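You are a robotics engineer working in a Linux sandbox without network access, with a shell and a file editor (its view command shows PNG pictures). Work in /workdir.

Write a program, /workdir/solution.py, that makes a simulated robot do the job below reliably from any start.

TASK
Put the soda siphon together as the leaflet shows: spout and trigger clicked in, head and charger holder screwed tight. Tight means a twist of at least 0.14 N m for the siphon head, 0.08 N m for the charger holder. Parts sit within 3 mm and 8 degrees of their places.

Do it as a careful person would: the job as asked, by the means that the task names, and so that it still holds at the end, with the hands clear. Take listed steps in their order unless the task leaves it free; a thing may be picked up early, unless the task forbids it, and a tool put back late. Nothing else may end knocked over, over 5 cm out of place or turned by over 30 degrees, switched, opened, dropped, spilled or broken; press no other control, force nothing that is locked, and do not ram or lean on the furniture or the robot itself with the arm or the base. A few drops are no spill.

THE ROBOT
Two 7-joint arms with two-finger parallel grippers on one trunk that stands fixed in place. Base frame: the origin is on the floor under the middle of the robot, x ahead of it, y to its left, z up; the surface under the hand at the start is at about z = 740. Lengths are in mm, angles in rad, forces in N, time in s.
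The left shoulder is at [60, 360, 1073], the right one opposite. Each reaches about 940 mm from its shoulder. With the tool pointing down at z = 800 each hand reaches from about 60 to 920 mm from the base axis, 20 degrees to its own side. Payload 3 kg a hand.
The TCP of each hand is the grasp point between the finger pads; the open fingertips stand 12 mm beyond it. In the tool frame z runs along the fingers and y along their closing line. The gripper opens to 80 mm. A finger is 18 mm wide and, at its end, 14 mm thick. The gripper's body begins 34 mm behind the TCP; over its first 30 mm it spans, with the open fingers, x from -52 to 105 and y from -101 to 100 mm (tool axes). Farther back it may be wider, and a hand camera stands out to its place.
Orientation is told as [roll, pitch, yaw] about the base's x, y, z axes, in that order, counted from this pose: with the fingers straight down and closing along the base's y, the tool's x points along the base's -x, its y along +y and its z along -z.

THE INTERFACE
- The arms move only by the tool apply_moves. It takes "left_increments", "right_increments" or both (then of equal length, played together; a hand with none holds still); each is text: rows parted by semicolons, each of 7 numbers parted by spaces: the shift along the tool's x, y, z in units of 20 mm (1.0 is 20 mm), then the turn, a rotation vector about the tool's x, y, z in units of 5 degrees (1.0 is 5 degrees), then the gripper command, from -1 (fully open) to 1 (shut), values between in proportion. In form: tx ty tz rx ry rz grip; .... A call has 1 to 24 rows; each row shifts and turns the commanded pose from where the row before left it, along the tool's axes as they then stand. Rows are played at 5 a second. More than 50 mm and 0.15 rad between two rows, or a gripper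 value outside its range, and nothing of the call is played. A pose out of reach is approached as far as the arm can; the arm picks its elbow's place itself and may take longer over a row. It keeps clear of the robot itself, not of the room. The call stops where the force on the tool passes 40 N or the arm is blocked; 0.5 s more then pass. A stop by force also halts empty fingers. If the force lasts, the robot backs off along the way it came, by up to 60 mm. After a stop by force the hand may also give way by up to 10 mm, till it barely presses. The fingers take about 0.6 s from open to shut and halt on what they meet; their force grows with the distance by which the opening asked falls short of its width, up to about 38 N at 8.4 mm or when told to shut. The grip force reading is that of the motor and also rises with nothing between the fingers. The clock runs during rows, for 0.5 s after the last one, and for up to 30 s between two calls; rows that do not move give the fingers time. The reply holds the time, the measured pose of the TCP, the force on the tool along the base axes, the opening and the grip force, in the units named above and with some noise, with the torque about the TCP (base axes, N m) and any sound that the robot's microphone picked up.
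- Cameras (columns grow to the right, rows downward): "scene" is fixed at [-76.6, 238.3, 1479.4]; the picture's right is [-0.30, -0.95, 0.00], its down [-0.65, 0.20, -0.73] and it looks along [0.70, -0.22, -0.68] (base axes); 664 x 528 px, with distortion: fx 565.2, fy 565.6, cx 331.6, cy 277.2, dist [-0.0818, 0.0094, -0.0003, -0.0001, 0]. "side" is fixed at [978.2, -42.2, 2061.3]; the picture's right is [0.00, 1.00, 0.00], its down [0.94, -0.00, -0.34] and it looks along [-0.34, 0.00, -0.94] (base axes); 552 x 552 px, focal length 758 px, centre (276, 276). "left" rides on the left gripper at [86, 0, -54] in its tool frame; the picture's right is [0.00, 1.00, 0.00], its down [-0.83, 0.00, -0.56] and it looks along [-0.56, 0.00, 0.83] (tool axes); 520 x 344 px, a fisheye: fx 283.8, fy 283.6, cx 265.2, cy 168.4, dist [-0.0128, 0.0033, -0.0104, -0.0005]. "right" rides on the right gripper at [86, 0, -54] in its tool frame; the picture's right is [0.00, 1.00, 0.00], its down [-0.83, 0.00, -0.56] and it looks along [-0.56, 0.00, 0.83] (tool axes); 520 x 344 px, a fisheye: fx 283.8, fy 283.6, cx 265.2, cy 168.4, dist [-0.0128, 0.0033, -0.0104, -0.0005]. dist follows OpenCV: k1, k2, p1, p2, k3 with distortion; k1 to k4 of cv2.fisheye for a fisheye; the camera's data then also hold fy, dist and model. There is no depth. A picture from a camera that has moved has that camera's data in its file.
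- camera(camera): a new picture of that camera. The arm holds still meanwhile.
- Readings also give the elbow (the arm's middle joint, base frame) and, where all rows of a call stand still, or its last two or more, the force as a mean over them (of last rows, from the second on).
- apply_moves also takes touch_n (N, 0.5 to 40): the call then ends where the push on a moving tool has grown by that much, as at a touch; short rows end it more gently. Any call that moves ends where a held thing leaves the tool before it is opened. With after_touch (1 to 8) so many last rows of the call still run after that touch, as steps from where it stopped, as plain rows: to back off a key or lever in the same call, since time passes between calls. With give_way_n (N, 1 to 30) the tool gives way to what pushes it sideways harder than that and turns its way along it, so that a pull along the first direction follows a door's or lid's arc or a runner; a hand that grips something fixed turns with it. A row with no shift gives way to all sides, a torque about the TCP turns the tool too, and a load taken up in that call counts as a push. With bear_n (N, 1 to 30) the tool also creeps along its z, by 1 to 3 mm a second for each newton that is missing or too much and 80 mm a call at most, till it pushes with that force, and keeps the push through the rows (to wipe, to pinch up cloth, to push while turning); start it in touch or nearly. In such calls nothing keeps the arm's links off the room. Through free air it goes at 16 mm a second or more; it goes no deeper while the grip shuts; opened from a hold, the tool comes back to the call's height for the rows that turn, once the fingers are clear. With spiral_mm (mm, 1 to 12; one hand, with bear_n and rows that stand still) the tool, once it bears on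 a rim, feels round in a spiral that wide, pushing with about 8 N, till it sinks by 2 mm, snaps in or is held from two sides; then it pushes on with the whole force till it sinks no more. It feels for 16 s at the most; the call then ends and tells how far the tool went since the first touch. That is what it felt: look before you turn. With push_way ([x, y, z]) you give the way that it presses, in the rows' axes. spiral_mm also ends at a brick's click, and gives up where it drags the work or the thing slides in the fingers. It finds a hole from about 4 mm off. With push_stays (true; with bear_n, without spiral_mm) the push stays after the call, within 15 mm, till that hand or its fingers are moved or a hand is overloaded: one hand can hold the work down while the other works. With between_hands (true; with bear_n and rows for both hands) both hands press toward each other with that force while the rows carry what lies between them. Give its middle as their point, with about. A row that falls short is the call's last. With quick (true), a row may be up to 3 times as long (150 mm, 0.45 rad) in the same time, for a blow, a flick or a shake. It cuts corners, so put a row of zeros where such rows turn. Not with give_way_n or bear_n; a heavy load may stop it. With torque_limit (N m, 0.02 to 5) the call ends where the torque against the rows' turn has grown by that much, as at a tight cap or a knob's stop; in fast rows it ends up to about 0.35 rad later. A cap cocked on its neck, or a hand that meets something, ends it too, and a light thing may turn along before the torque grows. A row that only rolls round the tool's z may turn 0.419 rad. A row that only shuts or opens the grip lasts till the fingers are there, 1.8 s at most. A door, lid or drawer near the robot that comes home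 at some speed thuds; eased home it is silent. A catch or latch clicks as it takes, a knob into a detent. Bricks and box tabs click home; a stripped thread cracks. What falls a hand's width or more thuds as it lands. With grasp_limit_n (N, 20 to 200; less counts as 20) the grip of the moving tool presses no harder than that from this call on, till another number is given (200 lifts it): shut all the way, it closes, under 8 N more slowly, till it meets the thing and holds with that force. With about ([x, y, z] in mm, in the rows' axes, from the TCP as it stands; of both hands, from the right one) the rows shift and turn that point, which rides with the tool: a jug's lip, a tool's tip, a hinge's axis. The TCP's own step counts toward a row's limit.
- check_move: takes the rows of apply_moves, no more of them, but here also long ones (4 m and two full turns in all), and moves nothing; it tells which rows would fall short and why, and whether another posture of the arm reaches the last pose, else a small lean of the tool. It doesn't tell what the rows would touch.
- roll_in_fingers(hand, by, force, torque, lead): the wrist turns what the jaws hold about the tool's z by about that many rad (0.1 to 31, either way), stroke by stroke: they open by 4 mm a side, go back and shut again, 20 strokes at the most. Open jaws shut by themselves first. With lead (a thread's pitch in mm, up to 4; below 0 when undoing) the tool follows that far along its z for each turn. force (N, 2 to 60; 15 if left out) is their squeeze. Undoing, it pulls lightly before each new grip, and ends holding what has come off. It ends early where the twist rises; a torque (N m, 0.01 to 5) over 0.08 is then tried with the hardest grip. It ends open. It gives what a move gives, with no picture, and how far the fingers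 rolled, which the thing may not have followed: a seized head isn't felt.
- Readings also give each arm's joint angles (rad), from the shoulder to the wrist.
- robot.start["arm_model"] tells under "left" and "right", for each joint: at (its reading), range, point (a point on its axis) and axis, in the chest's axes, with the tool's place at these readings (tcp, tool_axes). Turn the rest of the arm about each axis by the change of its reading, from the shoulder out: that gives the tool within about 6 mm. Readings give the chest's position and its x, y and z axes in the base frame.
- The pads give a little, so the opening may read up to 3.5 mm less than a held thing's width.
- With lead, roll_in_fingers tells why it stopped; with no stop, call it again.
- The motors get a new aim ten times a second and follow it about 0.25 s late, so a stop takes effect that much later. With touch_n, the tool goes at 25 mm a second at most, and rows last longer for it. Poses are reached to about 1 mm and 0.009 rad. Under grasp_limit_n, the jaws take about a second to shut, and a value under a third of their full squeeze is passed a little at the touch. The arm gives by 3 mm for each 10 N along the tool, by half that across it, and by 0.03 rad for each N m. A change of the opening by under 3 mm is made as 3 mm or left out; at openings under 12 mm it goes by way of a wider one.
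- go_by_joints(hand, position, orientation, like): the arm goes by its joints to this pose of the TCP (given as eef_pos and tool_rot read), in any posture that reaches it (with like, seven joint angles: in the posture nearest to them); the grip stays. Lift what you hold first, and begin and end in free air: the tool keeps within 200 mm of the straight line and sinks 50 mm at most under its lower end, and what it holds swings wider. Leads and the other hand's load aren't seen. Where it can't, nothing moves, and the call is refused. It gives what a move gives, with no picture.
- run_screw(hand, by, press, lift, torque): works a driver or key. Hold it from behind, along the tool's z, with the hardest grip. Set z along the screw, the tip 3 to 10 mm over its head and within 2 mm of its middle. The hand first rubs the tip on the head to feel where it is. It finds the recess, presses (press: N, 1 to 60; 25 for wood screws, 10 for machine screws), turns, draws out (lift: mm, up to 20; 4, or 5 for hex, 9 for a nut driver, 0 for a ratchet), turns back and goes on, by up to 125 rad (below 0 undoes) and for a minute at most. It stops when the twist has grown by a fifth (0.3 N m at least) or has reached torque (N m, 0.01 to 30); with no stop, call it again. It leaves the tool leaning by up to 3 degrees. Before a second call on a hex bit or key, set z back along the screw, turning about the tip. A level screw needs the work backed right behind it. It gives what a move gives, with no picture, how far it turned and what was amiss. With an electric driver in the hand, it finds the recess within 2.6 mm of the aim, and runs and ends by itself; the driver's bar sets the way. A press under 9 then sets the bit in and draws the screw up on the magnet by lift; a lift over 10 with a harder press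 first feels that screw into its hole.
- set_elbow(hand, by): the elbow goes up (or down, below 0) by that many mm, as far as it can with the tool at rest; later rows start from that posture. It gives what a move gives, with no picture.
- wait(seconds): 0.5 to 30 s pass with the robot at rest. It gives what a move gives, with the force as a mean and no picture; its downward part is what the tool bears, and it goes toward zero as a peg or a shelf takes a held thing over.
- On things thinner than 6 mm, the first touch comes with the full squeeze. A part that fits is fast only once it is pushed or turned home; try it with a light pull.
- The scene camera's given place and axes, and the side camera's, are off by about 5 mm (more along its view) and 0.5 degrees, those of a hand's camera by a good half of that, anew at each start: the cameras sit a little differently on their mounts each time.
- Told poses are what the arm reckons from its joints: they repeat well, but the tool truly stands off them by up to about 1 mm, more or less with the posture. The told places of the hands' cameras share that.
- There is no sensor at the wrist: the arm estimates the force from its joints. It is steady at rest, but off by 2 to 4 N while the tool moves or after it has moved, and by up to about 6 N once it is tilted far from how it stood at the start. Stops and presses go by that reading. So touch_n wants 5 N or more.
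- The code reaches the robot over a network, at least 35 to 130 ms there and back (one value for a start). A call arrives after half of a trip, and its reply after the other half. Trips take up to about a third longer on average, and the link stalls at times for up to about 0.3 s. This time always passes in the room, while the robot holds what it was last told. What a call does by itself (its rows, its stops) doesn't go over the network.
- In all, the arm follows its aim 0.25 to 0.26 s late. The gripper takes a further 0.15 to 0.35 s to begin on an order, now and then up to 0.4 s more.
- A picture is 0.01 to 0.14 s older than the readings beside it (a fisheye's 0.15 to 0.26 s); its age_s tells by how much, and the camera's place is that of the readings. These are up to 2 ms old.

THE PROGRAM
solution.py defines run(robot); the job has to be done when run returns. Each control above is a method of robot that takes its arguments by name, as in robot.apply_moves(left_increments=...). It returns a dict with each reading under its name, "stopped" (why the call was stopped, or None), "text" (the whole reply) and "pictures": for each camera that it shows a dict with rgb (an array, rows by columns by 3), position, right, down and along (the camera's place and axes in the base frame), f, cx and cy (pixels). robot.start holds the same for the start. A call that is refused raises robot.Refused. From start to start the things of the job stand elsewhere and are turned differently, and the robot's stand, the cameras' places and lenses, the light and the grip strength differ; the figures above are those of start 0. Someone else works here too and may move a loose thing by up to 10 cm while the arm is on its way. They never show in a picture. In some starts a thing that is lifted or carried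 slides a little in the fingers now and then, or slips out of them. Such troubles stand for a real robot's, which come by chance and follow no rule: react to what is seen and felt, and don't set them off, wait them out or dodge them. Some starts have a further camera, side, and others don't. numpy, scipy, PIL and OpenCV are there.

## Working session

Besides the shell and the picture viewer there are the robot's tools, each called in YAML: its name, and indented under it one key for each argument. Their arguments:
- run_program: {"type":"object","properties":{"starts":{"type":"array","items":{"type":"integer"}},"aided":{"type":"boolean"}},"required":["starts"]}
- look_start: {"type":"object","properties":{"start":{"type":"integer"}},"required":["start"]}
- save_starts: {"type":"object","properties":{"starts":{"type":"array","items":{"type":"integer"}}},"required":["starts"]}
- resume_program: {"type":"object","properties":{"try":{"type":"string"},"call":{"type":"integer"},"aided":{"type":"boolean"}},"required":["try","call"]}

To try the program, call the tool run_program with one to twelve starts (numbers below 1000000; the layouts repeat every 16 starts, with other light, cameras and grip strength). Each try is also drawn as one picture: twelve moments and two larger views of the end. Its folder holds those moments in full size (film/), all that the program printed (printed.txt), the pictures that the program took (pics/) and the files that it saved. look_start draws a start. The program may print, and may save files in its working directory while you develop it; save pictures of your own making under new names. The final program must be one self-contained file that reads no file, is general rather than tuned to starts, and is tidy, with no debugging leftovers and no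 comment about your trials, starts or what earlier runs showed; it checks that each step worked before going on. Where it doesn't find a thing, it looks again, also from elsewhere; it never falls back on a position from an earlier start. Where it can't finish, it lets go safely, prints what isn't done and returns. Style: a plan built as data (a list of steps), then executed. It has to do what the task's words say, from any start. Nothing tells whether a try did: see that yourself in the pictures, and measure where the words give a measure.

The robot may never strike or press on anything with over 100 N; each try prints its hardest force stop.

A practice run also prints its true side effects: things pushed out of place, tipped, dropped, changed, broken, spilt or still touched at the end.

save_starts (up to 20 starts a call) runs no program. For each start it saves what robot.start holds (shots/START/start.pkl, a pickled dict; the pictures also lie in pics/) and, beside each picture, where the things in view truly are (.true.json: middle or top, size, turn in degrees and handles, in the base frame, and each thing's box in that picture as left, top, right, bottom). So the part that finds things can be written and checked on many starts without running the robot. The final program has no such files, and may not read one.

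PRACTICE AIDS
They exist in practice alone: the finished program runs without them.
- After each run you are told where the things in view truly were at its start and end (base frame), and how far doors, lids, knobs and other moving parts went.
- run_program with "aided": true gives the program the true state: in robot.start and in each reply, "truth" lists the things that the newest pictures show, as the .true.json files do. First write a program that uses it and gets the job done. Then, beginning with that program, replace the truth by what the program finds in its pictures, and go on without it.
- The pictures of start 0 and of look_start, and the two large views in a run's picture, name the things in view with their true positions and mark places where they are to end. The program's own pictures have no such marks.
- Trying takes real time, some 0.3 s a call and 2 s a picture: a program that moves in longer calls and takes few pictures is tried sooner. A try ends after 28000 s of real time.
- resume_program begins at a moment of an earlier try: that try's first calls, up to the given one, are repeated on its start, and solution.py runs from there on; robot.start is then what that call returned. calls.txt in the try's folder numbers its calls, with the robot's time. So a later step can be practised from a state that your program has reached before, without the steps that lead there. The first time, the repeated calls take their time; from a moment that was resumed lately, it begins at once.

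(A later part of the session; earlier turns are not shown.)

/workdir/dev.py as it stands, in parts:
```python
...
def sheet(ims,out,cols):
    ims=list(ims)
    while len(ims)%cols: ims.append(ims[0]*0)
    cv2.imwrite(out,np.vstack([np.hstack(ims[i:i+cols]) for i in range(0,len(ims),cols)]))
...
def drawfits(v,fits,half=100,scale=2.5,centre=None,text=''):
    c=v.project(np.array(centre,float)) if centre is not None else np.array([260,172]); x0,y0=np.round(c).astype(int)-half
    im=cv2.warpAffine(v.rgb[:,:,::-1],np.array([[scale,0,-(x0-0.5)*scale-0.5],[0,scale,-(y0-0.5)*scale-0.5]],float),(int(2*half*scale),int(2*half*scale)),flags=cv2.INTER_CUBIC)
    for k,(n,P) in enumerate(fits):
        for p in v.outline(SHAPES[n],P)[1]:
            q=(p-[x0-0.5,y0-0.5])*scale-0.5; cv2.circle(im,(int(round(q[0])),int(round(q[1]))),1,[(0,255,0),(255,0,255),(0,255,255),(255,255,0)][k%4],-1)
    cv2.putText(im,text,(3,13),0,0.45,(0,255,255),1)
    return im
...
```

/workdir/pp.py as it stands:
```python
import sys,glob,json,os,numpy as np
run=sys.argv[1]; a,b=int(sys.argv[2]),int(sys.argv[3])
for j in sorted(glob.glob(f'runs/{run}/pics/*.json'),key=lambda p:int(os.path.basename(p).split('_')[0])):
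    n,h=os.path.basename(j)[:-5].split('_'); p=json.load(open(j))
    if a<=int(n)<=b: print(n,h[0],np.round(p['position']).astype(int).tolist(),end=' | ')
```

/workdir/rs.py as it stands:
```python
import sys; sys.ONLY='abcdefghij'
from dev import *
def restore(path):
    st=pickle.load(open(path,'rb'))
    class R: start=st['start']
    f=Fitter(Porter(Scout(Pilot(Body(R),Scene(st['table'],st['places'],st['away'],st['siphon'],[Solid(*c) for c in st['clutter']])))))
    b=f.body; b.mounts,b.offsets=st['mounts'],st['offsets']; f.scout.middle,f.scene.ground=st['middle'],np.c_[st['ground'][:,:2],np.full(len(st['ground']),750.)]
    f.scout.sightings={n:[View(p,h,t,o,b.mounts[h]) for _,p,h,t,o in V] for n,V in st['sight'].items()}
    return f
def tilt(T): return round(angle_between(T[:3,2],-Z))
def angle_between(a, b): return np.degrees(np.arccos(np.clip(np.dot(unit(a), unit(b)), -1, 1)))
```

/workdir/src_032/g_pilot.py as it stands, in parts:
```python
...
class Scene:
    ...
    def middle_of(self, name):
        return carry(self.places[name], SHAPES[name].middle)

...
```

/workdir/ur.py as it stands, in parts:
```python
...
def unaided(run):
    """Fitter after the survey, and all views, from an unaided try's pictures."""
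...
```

View /workdir/runs/032_start70/film.png

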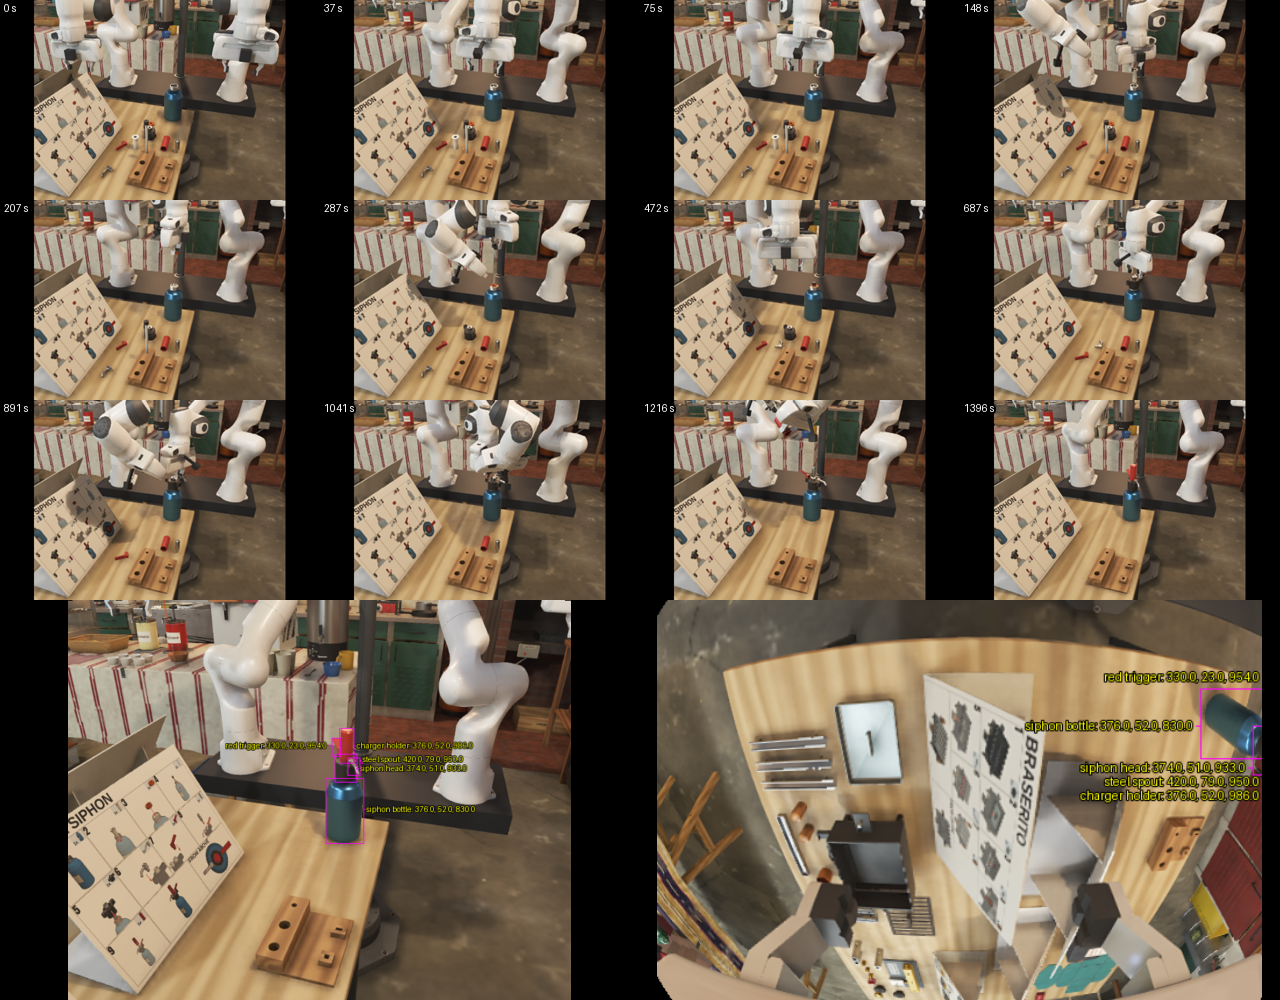

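```bash
cd /workdir && cat > z70.py <<'EOF'
from ur import *
f,V=unaided('032_start70'); sc=f.scene; print('offsets',f.body.offsets,'table',sc.table); by={v.n:v for v in V}
print({n:sc.middle_of(n).round(1).tolist() for n in sc.places})
ims=[]
for a,b,c in ((537,539,(408,75,950)),(580,582,(408,75,950)),(640,642,(345,35,950)),(654,656,(345,35,950)),(713,715,(345,35,950))):
    for n in (a,b): ims.append(drawfits(by[n],[],50,3.2,c,str(n)))
sheet(ims[0::2]+ims[1::2],'v/z70.png',5)
EOF
python3 z70.py; awk '$1>=495 && $1<=690{printf "%s:%s%s ", $1,$2,substr($4,1,1)}' runs/032_start70/calls.txt
```

```text
offsets {'left': array([0.93, 0.3 , 0.21]), 'right': array([-0.93, -0.3 , -0.21])} table 740.072928963296
{'bottle': [374.6, 57.8, 829.5], 'block': [756.7, 67.4, 759.8], 'tube': [701.4, 23.0, 840.0], 'head': [558.8, -9.7, 768.2], 'holder': [599.0, 72.9, 754.9], 'sleeve': [647.9, -43.1, 772.7], 'seal': [466.2, -31.0, 744.5], 'trigger': [653.9, -110.5, 747.6], 'spout': [808.8, -103.9, 746.7], 'charger': [626.5, 128.6, 772.8]}
495:881.8a 496:882.6a 497:883.9a 498:885.3w 499:886.5a 500:887.3a 501:888.3a 502:889.4w 503:889.5c 504:890.7w 505:890.7c 506:893.1a 507:894.1a 508:895.5w 509:896.7a 510:897.5a 511:898.8a 512:900.2w 513:901.4a 514:902.2a 515:903.0a 516:904.1w 517:904.2c 518:905.3w 519:905.4c 520:907.8a 521:908.8a 522:910.2w 523:911.4a 524:912.2a 525:913.4a 526:914.8w 527:916.0a 528:916.8a 529:917.8a 530:918.9w 531:919.0c 532:920.0w 533:920.1c 534:922.4a 535:923.2a 536:924.0a 537:925.9a 538:926.8a 539:927.6a 540:929.0a 541:930.5a 542:931.8a 543:932.8a 544:933.8a 545:935.0a 546:936.6a 547:937.7w 548:937.8c 549:938.9w 550:939.0c 551:943.3a 552:944.5a 553:947.5g 554:948.7a 555:952.6g 556:955.4a 557:956.5w 558:956.6c 559:959.4a 560:961.2a 561:962.4a 562:964.0a 563:965.8a 564:968.7a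 565:973.5g 566:975.9g 567:977.1a 568:978.2w 569:978.3c 570:979.4w 571:979.5c 572:982.5a 573:984.3a 574:985.5a 575:986.8a 576:989.1a 577:991.7g 578:993.7g 579:995.3a 580:998.4a 581:1001.7g 582:1003.7a 583:1004.8w 584:1004.9c 585:1006.0w 586:1006.1c 587:1009.0a 588:1010.0w 589:1010.1c 590:1011.2w 591:1011.3c 592:1013.7a 593:1014.9a 594:1016.3w 595:1017.5a 596:1018.3a 597:1019.5a 598:1020.9w 599:1022.1a 600:1022.9a 601:1023.9a 602:1025.0w 603:1025.0c 604:1026.1w 605:1026.2c 606:1028.5a 607:1030.1a 608:1031.4w 609:1032.7a 610:1033.5a 611:1034.7a 612:1036.1w 613:1037.3a 614:1038.1a 615:1039.1a 616:1040.2w 617:1040.3c 618:1041.4w 619:1041.5c 620:1044.1a 621:1044.9a 622:1046.2a 623:1047.5w 624:1048.8a 625:1049.6a 626:1050.8a 627:1052.2w 628:1053.3a 629:1054.1a 630:1055.1a 631:1056.2w 632:1056.3c 633:1057.4w 634:1057.5c 635:1060.3a 636:1061.8a 637:1063.2w 638:1064.4a 639:1065.2a 640:1066.5a 641:1067.9w 642:1069.1a 643:1069.9a 644:1070.9a 645:1072.0w 646:1072.0c 647:1073.1w 648:1073.3c 649:1076.2a 650:1077.0a 651:1078.4a 652:1079.8w 653:1081.1a 654:1081.9a 655:1083.2a 656:1084.6w 657:1085.8a 658:1086.6a 659:1087.6a 660:1088.7w 661:1088.8c 662:1090.0w 663:1090.0c 664:1092.3a 665:1094.1a 666:1095.1a 667:1096.5a 668:1097.9a 669:1099.3a 670:1100.3a 671:1101.9a 672:1103.3a 673:1104.4w 674:1104.5c 675:1105.6w 676:1105.7c 677:1112.2a 678:1115.2g 679:1117.0a 680:1118.2a 681:1122.7g 682:1125.5a 683:1126.5w 684:1126.6c 685:1129.5a 686:1131.3a 687:1133.1a 688:1134.8a 689:1138.9a 690:1140.5a 
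```

View /workdir/v/z70.png

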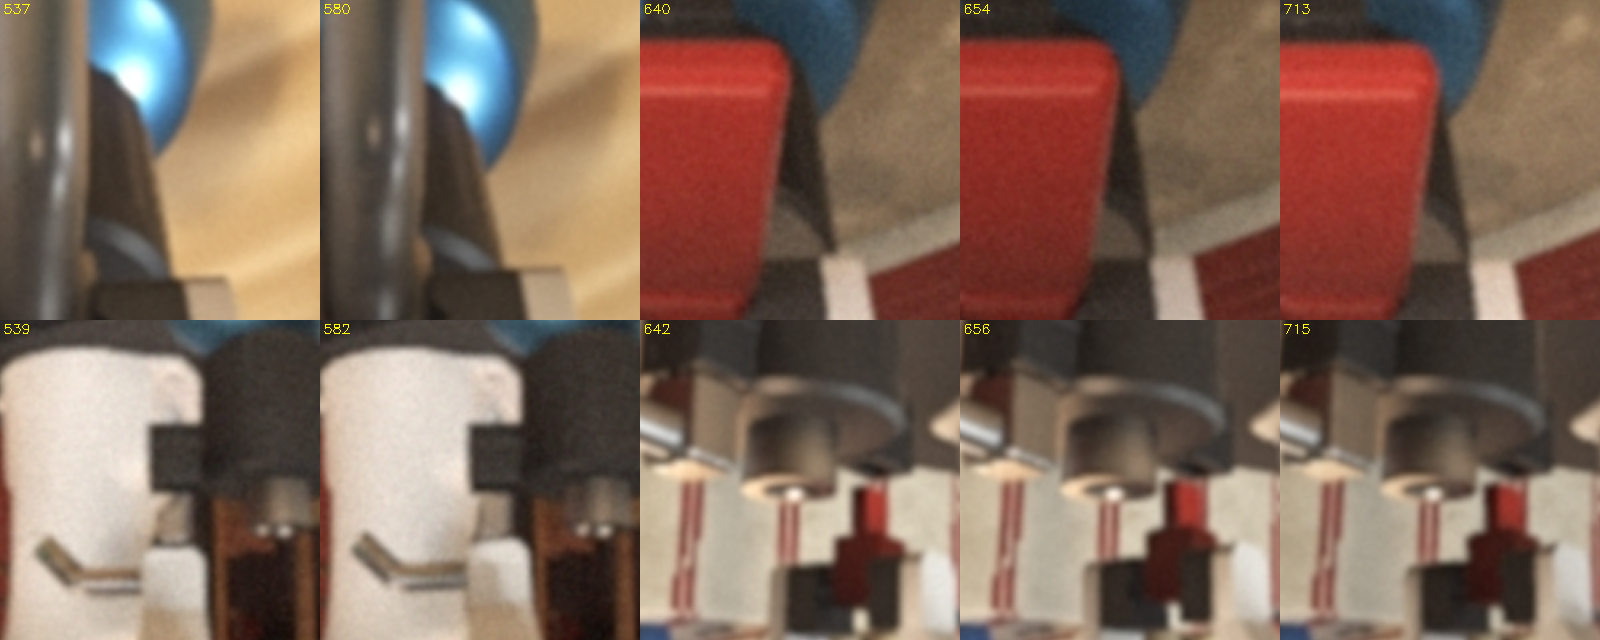

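```bash
cd /workdir && python3 pp.py 032_start67 200 720
```

```text
205 l [527, -61, 1042] | 207 r [682, -327, 1040] | 216 l [614, 6, 1051] | 231 l [424, -190, 1183] | 233 r [503, -402, 1068] | 236 l [424, -191, 1166] | 238 r [503, -402, 1068] | 254 l [423, -190, 1048] | 256 r [503, -402, 1068] | 265 r [738, -173, 881] | 284 r [381, 99, 1162] | 287 r [230, -2, 1155] | 290 r [349, -100, 1172] | 293 r [205, -231, 1140] | 296 r [436, -228, 1155] | 299 r [550, -88, 1163] | 305 l [327, -20, 861] | 321 l [431, -76, 1020] | 323 r [664, -241, 986] | 327 l [431, -76, 986] | 329 r [664, -241, 986] | 336 l [422, -67, 1024] | 338 r [664, -241, 986] | 348 l [563, -205, 1040] | 361 l [557, -212, 1040] | 374 l [554, -217, 1037] | 388 l [548, -221, 1039] | 402 l [546, -223, 1038] | 415 l [541, -226, 1036] | 432 l [540, -226, 1034] | 452 l [493, -64, 1036] | 454 r [738, -290, 979] | 463 l [495, -17, 887] | 474 l [706, 70, 1162] | 478 l [574, 193, 1156] | 481 l [504, 55, 1172] | 484 l [345, 166, 1141] | 487 l [400, -58, 1156] | 490 l [563, -138, 1162] | 495 l [652, 86, 886] | 505 l [718, 78, 1162] | 508 l [583, 199, 1156] | 511 l [517, 59, 1172] | 514 l [355, 167, 1141] | 517 l [414, -56, 1155] | 520 l [580, -133, 1162] | 525 l [482, -64, 873] | 536 r [564, 138, 1162] | 539 r [401, 59, 1156] | 542 r [505, -55, 1172] | 545 r [345, -166, 1140] | 548 r [574, -193, 1156] | 551 r [707, -69, 1162] | 557 l [478, -68, 868] | 567 l [565, -47, 1171] | 569 r [397, -230, 1254] | 584 r [328, 31, 1162] | 587 r [174, -65, 1155] | 590 r [290, -167, 1172] | 593 r [141, -293, 1140] | 596 r [372, -298, 1155] | 599 r [492, -161, 1162] | 605 l [272, -49, 874] | 618 l [547, -44, 1185] | 620 r [444, -262, 1283] | 635 r [509, -271, 1054] | 637 l [612, 12, 1011] | 640 r [508, -273, 1032] | 642 l [612, 12, 1011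] | 658 r [506, -274, 1070] | 660 l [612, 12, 1011] | 668 l [432, 74, 867] | 681 l [580, -55, 1170] | 683 r [554, -283, 1299] | 697 r [505, -207, 1054] | 699 l [609, 81, 1014] | 702 r [507, -210, 1034] | 704 l [609, 81, 1014] | 717 r [506, -216, 1070] | 719 l [609, 81, 1014] | 
```

View /workdir/runs/032_start67/film.png

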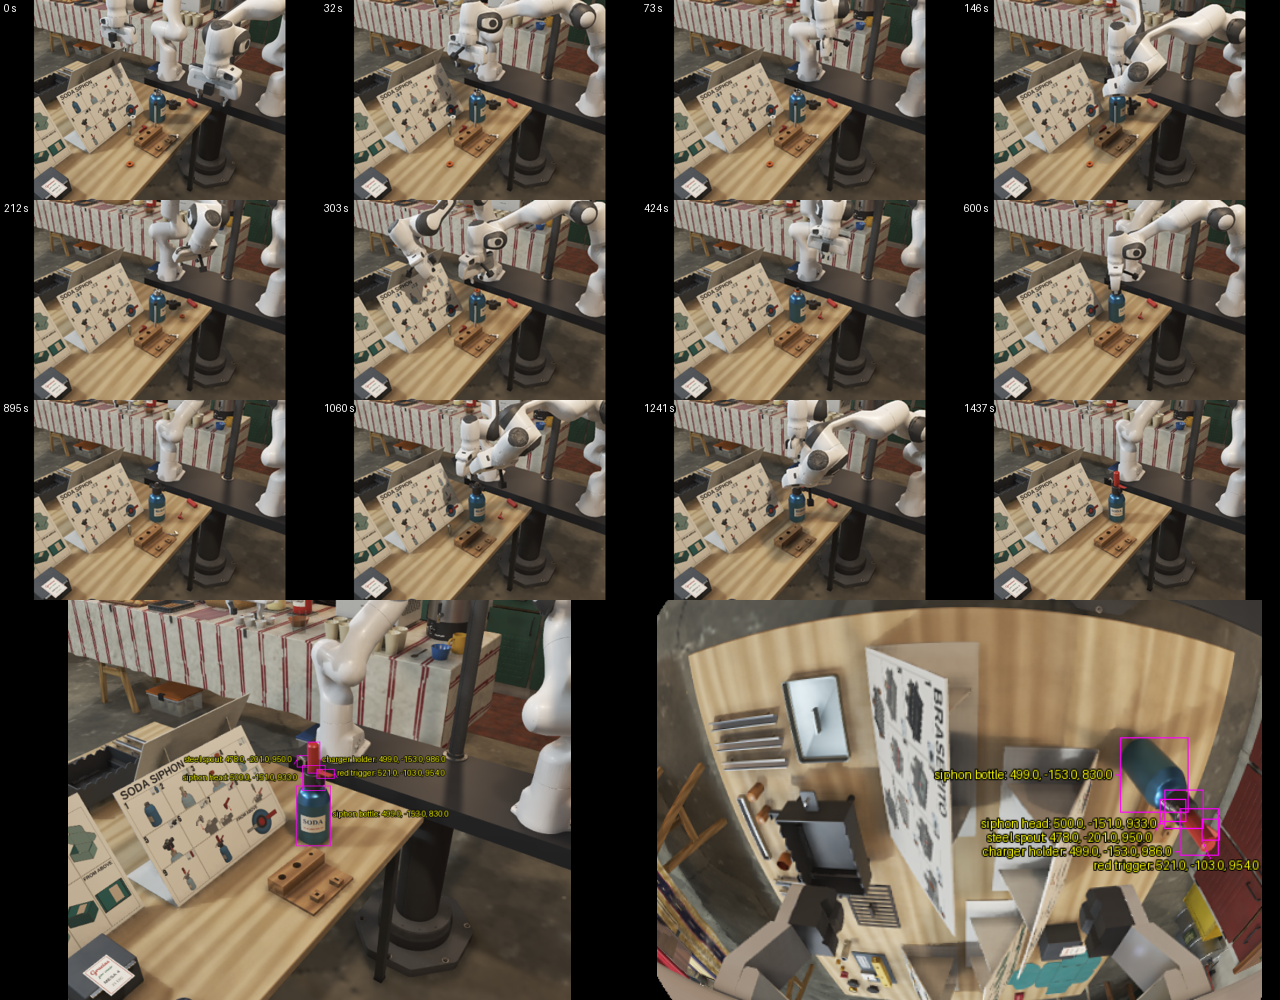

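run_program:
  starts: [71,72,73,74,75]
  aided: false

```text
start 71: the program ran to its end; ended at 1571 s after 930 calls; force stops 1, the hardest at 40 N; side effects: none; picture: runs/033_start71/film.png
truly, at the start (base frame, mm): siphon bottle middle [574.0, -195.0, 830.0], turned -63.0 degrees; white filler sleeve middle [688.0, -222.0, 771.0], turned 32.0 degrees; orange seal middle [461.0, -259.0, 744.0], turned 168.0 degrees; dip tube middle [685.0, -150.0, 839.0], turned 180.0 degrees; soda charger middle [622.0, -23.0, 772.0], turned -1.0 degrees; siphon head middle [341.0, -288.0, 768.0], turned -41.0 degrees; steel spout middle [891.0, -177.0, 746.0], turned -80.0 degrees; red trigger middle [561.0, -65.0, 747.0], turned 37.0 degrees; charger holder middle [367.0, -88.0, 755.0], turned -148.0 degrees; leaflet middle [695.0, -391.0, 873.0], turned 179.0 degrees; leaflet middle [550.0, -641.0, 873.0], turned 0.0 degrees
truly, at the end (base frame, mm): siphon bottle middle [576.0, -199.0, 830.0], turned -139.0 degrees; white filler sleeve middle [577.0, -200.0, 882.0], turned 136.0 degrees; orange seal middle [577.0, -200.0, 918.0], turned 168.0 degrees; dip tube middle [577.0, -200.0, 846.0], turned 59.0 degrees; soda charger middle [576.0, -199.0, 983.0], turned -33.0 degrees; siphon head middle [575.0, -201.0, 933.0], turned 149.0 degrees; steel spout middle [603.0, -155.0, 950.0], turned 149.0 degrees; red trigger middle [548.0, -246.0, 954.0], turned 149.0 degrees; charger holder middle [576.0, -199.0, 986.0], turned 59.0 degrees
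Trying to put the sleeve into the bottle's neck: the sleeve slipped out of the right hand
Trying to have the trigger within easy reach: the trigger slipped out of the left hand
Trying to have the trigger within easy reach: the trigger slipped out of the left hand
The head is tight: 0.26 N m after 1118 degrees.
Trying to click the trigger in: the left hand missed the trigger
Trying to click the trigger in: the right hand missed the trigger
Trying to click the trigger in: the left hand missed the trigger
The holder is tight: 0.24 N m after 1119 degrees.
The siphon is put together.

start 72: the program ran to its end; ended at 1152 s after 656 calls; force stops 0; side effects: none; picture: runs/033_start72/film.png
truly, at the start (base frame, mm): siphon bottle middle [297.0, -63.0, 830.0], turned -91.0 degrees; white filler sleeve middle [796.0, -50.0, 771.0], turned 88.0 degrees; orange seal middle [482.0, -33.0, 744.0], turned 90.0 degrees; dip tube middle [579.0, -81.0, 839.0], turned 170.0 degrees; soda charger middle [840.0, 65.0, 772.0], turned -179.0 degrees; siphon head middle [405.0, 17.0, 768.0], turned 16.0 degrees; steel spout middle [791.0, 43.0, 746.0], turned -95.0 degrees; red trigger middle [638.0, -165.0, 747.0], turned 109.0 degrees; charger holder middle [465.0, -136.0, 755.0], turned 74.0 degrees; leaflet middle [697.0, -308.0, 873.0], turned 178.0 degrees; leaflet middle [500.0, -541.0, 873.0], turned 0.0 degrees; drying block middle [641.0, -46.0, 760.0], turned 170.0 degrees
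truly, at the end (base frame, mm): siphon bottle middle [299.0, -70.0, 830.0], turned -146.0 degrees; white filler sleeve middle [299.0, -70.0, 882.0], turned -116.0 degrees; orange seal middle [299.0, -70.0, 918.0], turned 112.0 degrees; dip tube middle [298.0, -69.0, 846.0], turned -118.0 degrees; soda charger middle [299.0, -70.0, 983.0], turned -69.0 degrees; siphon head middle [300.0, -71.0, 933.0], turned -159.0 degrees; steel spout middle [281.0, -21.0, 950.0], turned -160.0 degrees; red trigger middle [318.0, -120.0, 954.0], turned -160.0 degrees; charger holder middle [299.0, -70.0, 986.0], turned -54.0 degrees
Trying to have the spout within easy reach: the spout slipped out of the left hand
The head is tight: 0.25 N m after 1107 degrees.
The holder is tight: 0.25 N m after 1107 degrees.
The siphon is put together.

start 73: the program ran to its end; ended at 1383 s after 787 calls; force stops 0; side effects: none; picture: runs/033_start73/film.png
truly, at the start (base frame, mm): siphon bottle middle [337.0, -31.0, 830.0], turned -38.0 degrees; white filler sleeve middle [618.0, 88.0, 779.0], turned -67.0 degrees; orange seal middle [492.0, -51.0, 744.0], turned -157.0 degrees; dip tube middle [654.0, -2.0, 839.0], turned -168.0 degrees; soda charger middle [707.0, -66.0, 772.0], turned 27.0 degrees; siphon head middle [498.0, 22.0, 768.0], turned 104.0 degrees; steel spout middle [517.0, 97.0, 746.0], turned 133.0 degrees; red trigger middle [728.0, 69.0, 755.0], turned 34.0 degrees; charger holder middle [337.0, 106.0, 755.0], turned 176.0 degrees; leaflet middle [667.0, -262.0, 873.0], turned -175.0 degrees; leaflet middle [500.0, -491.0, 873.0], turned 0.0 degrees; drying block middle [698.0, 54.0, 760.0], turned -168.0 degrees
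truly, at the end (base frame, mm): siphon bottle middle [337.0, -47.0, 830.0], turned -104.0 degrees; white filler sleeve middle [336.0, -47.0, 882.0], turned 135.0 degrees; orange seal middle [337.0, -46.0, 918.0], turned 96.0 degrees; dip tube middle [337.0, -46.0, 846.0], turned 92.0 degrees; soda charger middle [337.0, -47.0, 983.0], turned 6.0 degrees; siphon head middle [336.0, -49.0, 933.0], turned 159.0 degrees; steel spout middle [356.0, 2.0, 950.0], turned 159.0 degrees; red trigger middle [318.0, -97.0, 954.0], turned 159.0 degrees; charger holder middle [337.0, -47.0, 986.0], turned -65.0 degrees
Trying to put the dip tube through the seal: the tube slipped out of the left hand
Trying to put the dip tube through the seal: the right hand missed the tube
Trying to put the dip tube through the seal: the right hand missed the tube
The head is tight: 0.24 N m after 1113 degrees.
The holder is tight: 0.41 N m after 1125 degrees.
The siphon is put together.

start 74: the program ran to its end; ended at 1102 s after 662 calls; force stops 0; side effects: none; picture: runs/033_start74/film.png
truly, at the start (base frame, mm): siphon bottle middle [504.0, -292.0, 830.0], turned -30.0 degrees; white filler sleeve middle [585.0, -95.0, 771.0], turned 15.0 degrees; orange seal middle [651.0, -256.0, 744.0], turned 24.0 degrees; dip tube middle [759.0, -133.0, 839.0], turned 160.0 degrees; soda charger middle [820.0, -233.0, 772.0], turned 83.0 degrees; siphon head middle [466.0, -133.0, 768.0], turned -179.0 degrees; steel spout middle [691.0, -166.0, 746.0], turned 30.0 degrees; red trigger middle [791.0, -81.0, 755.0], turned -20.0 degrees; charger holder middle [558.0, -172.0, 755.0], turned 91.0 degrees; leaflet middle [600.0, -641.0, 873.0], turned 0.0 degrees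; leaflet middle [810.0, -399.0, 873.0], turned 180.0 degrees
truly, at the end (base frame, mm): siphon bottle middle [513.0, -287.0, 830.0], turned -100.0 degrees; white filler sleeve middle [513.0, -288.0, 882.0], turned -11.0 degrees; orange seal middle [512.0, -288.0, 918.0], turned -1.0 degrees; dip tube middle [513.0, -288.0, 846.0], turned -10.0 degrees; soda charger middle [513.0, -288.0, 983.0], turned -76.0 degrees; siphon head middle [514.0, -286.0, 933.0], turned -40.0 degrees; steel spout middle [480.0, -328.0, 950.0], turned -38.0 degrees; red trigger middle [547.0, -246.0, 954.0], turned -39.0 degrees; charger holder middle [513.0, -287.0, 986.0], turned 35.0 degrees
Trying to set the head on the neck: the head is not where it was
The head is tight: 0.22 N m after 1119 degrees.
The holder is tight: 0.48 N m after 1107 degrees.
The siphon is put together.

start 75: the program ran to its end; ended at 1133 s after 668 calls; force stops 0; side effects: none; picture: runs/033_start75/film.png
truly, at the start (base frame, mm): siphon bottle middle [449.0, -24.0, 830.0], turned 17.0 degrees; white filler sleeve middle [809.0, -20.0, 771.0], turned -93.0 degrees; orange seal middle [319.0, -11.0, 744.0], turned 53.0 degrees; dip tube middle [635.0, 0.0, 839.0], turned -180.0 degrees; soda charger middle [611.0, -86.0, 772.0], turned 3.0 degrees; siphon head middle [415.0, 99.0, 768.0], turned -70.0 degrees; steel spout middle [830.0, 53.0, 746.0], turned 16.0 degrees; red trigger middle [722.0, -93.0, 747.0], turned 176.0 degrees; charger holder middle [521.0, 104.0, 755.0], turned 8.0 degrees; leaflet middle [691.0, -249.0, 873.0], turned -180.0 degrees; leaflet middle [500.0, -491.0, 873.0], turned 0.0 degrees; drying block middle [690.0, 45.0, 760.0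], turned -180.0 degrees
truly, at the end (base frame, mm): siphon bottle middle [464.0, -29.0, 830.0], turned -43.0 degrees; white filler sleeve middle [463.0, -30.0, 882.0], turned 137.0 degrees; orange seal middle [463.0, -30.0, 918.0], turned -106.0 degrees; dip tube middle [463.0, -30.0, 846.0], turned -109.0 degrees; soda charger middle [463.0, -30.0, 983.0], turned 152.0 degrees; siphon head middle [465.0, -28.0, 933.0], turned -30.0 degrees; steel spout middle [438.0, -75.0, 950.0], turned -30.0 degrees; red trigger middle [491.0, 17.0, 954.0], turned -30.0 degrees; charger holder middle [464.0, -29.0, 986.0], turned -28.0 degrees
Trying to put the dip tube through the seal: the charger is not where it was
The head is tight: 0.34 N m after 1113 degrees.
The holder is tight: 0.34 N m after 1107 degrees.
The siphon is put together.
```

```bash
cd /workdir && md5sum solution.py solution_032.py && python -c "import ast;ast.parse(open('solution.py').read());print('ok')" && wc -l solution.py && grep -n -i -E "open\(|imwrite|pickle|truth|debug|TODO|start [0-9]+" solution.py | head -20; ls runs | tail -12
```

```text
81cfde1f815910b92b86f5d0dcafc332  solution.py
81cfde1f815910b92b86f5d0dcafc332  solution_032.py
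ok
2442 solution.py
031_start17
031_start19
032_start66
032_start67
032_start68
032_start69
032_start70
033_start71
033_start72
033_start73
033_start74
033_start75
```

View /workdir/runs/033_start71/film.png

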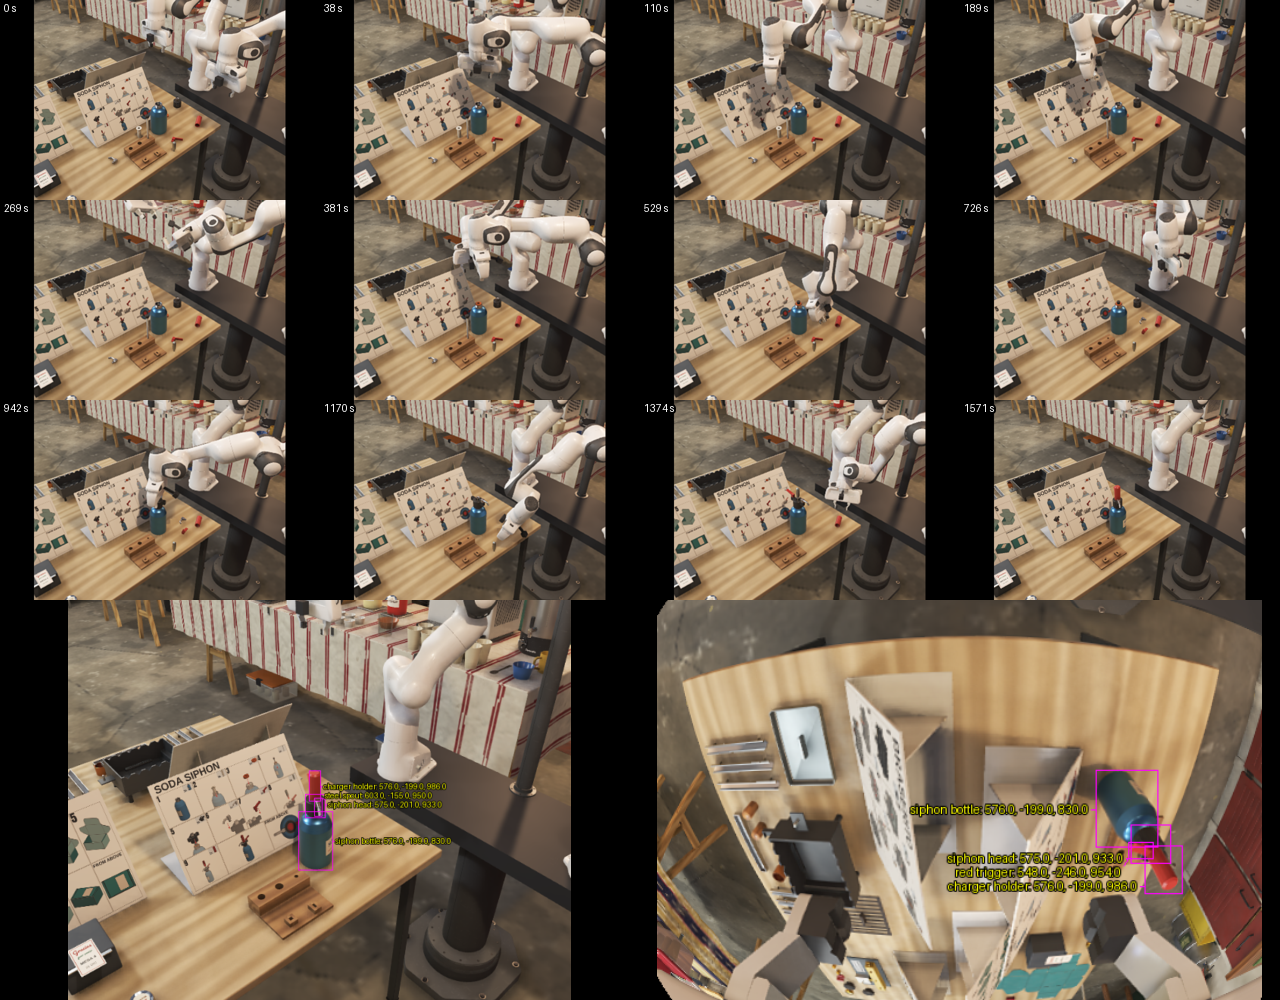

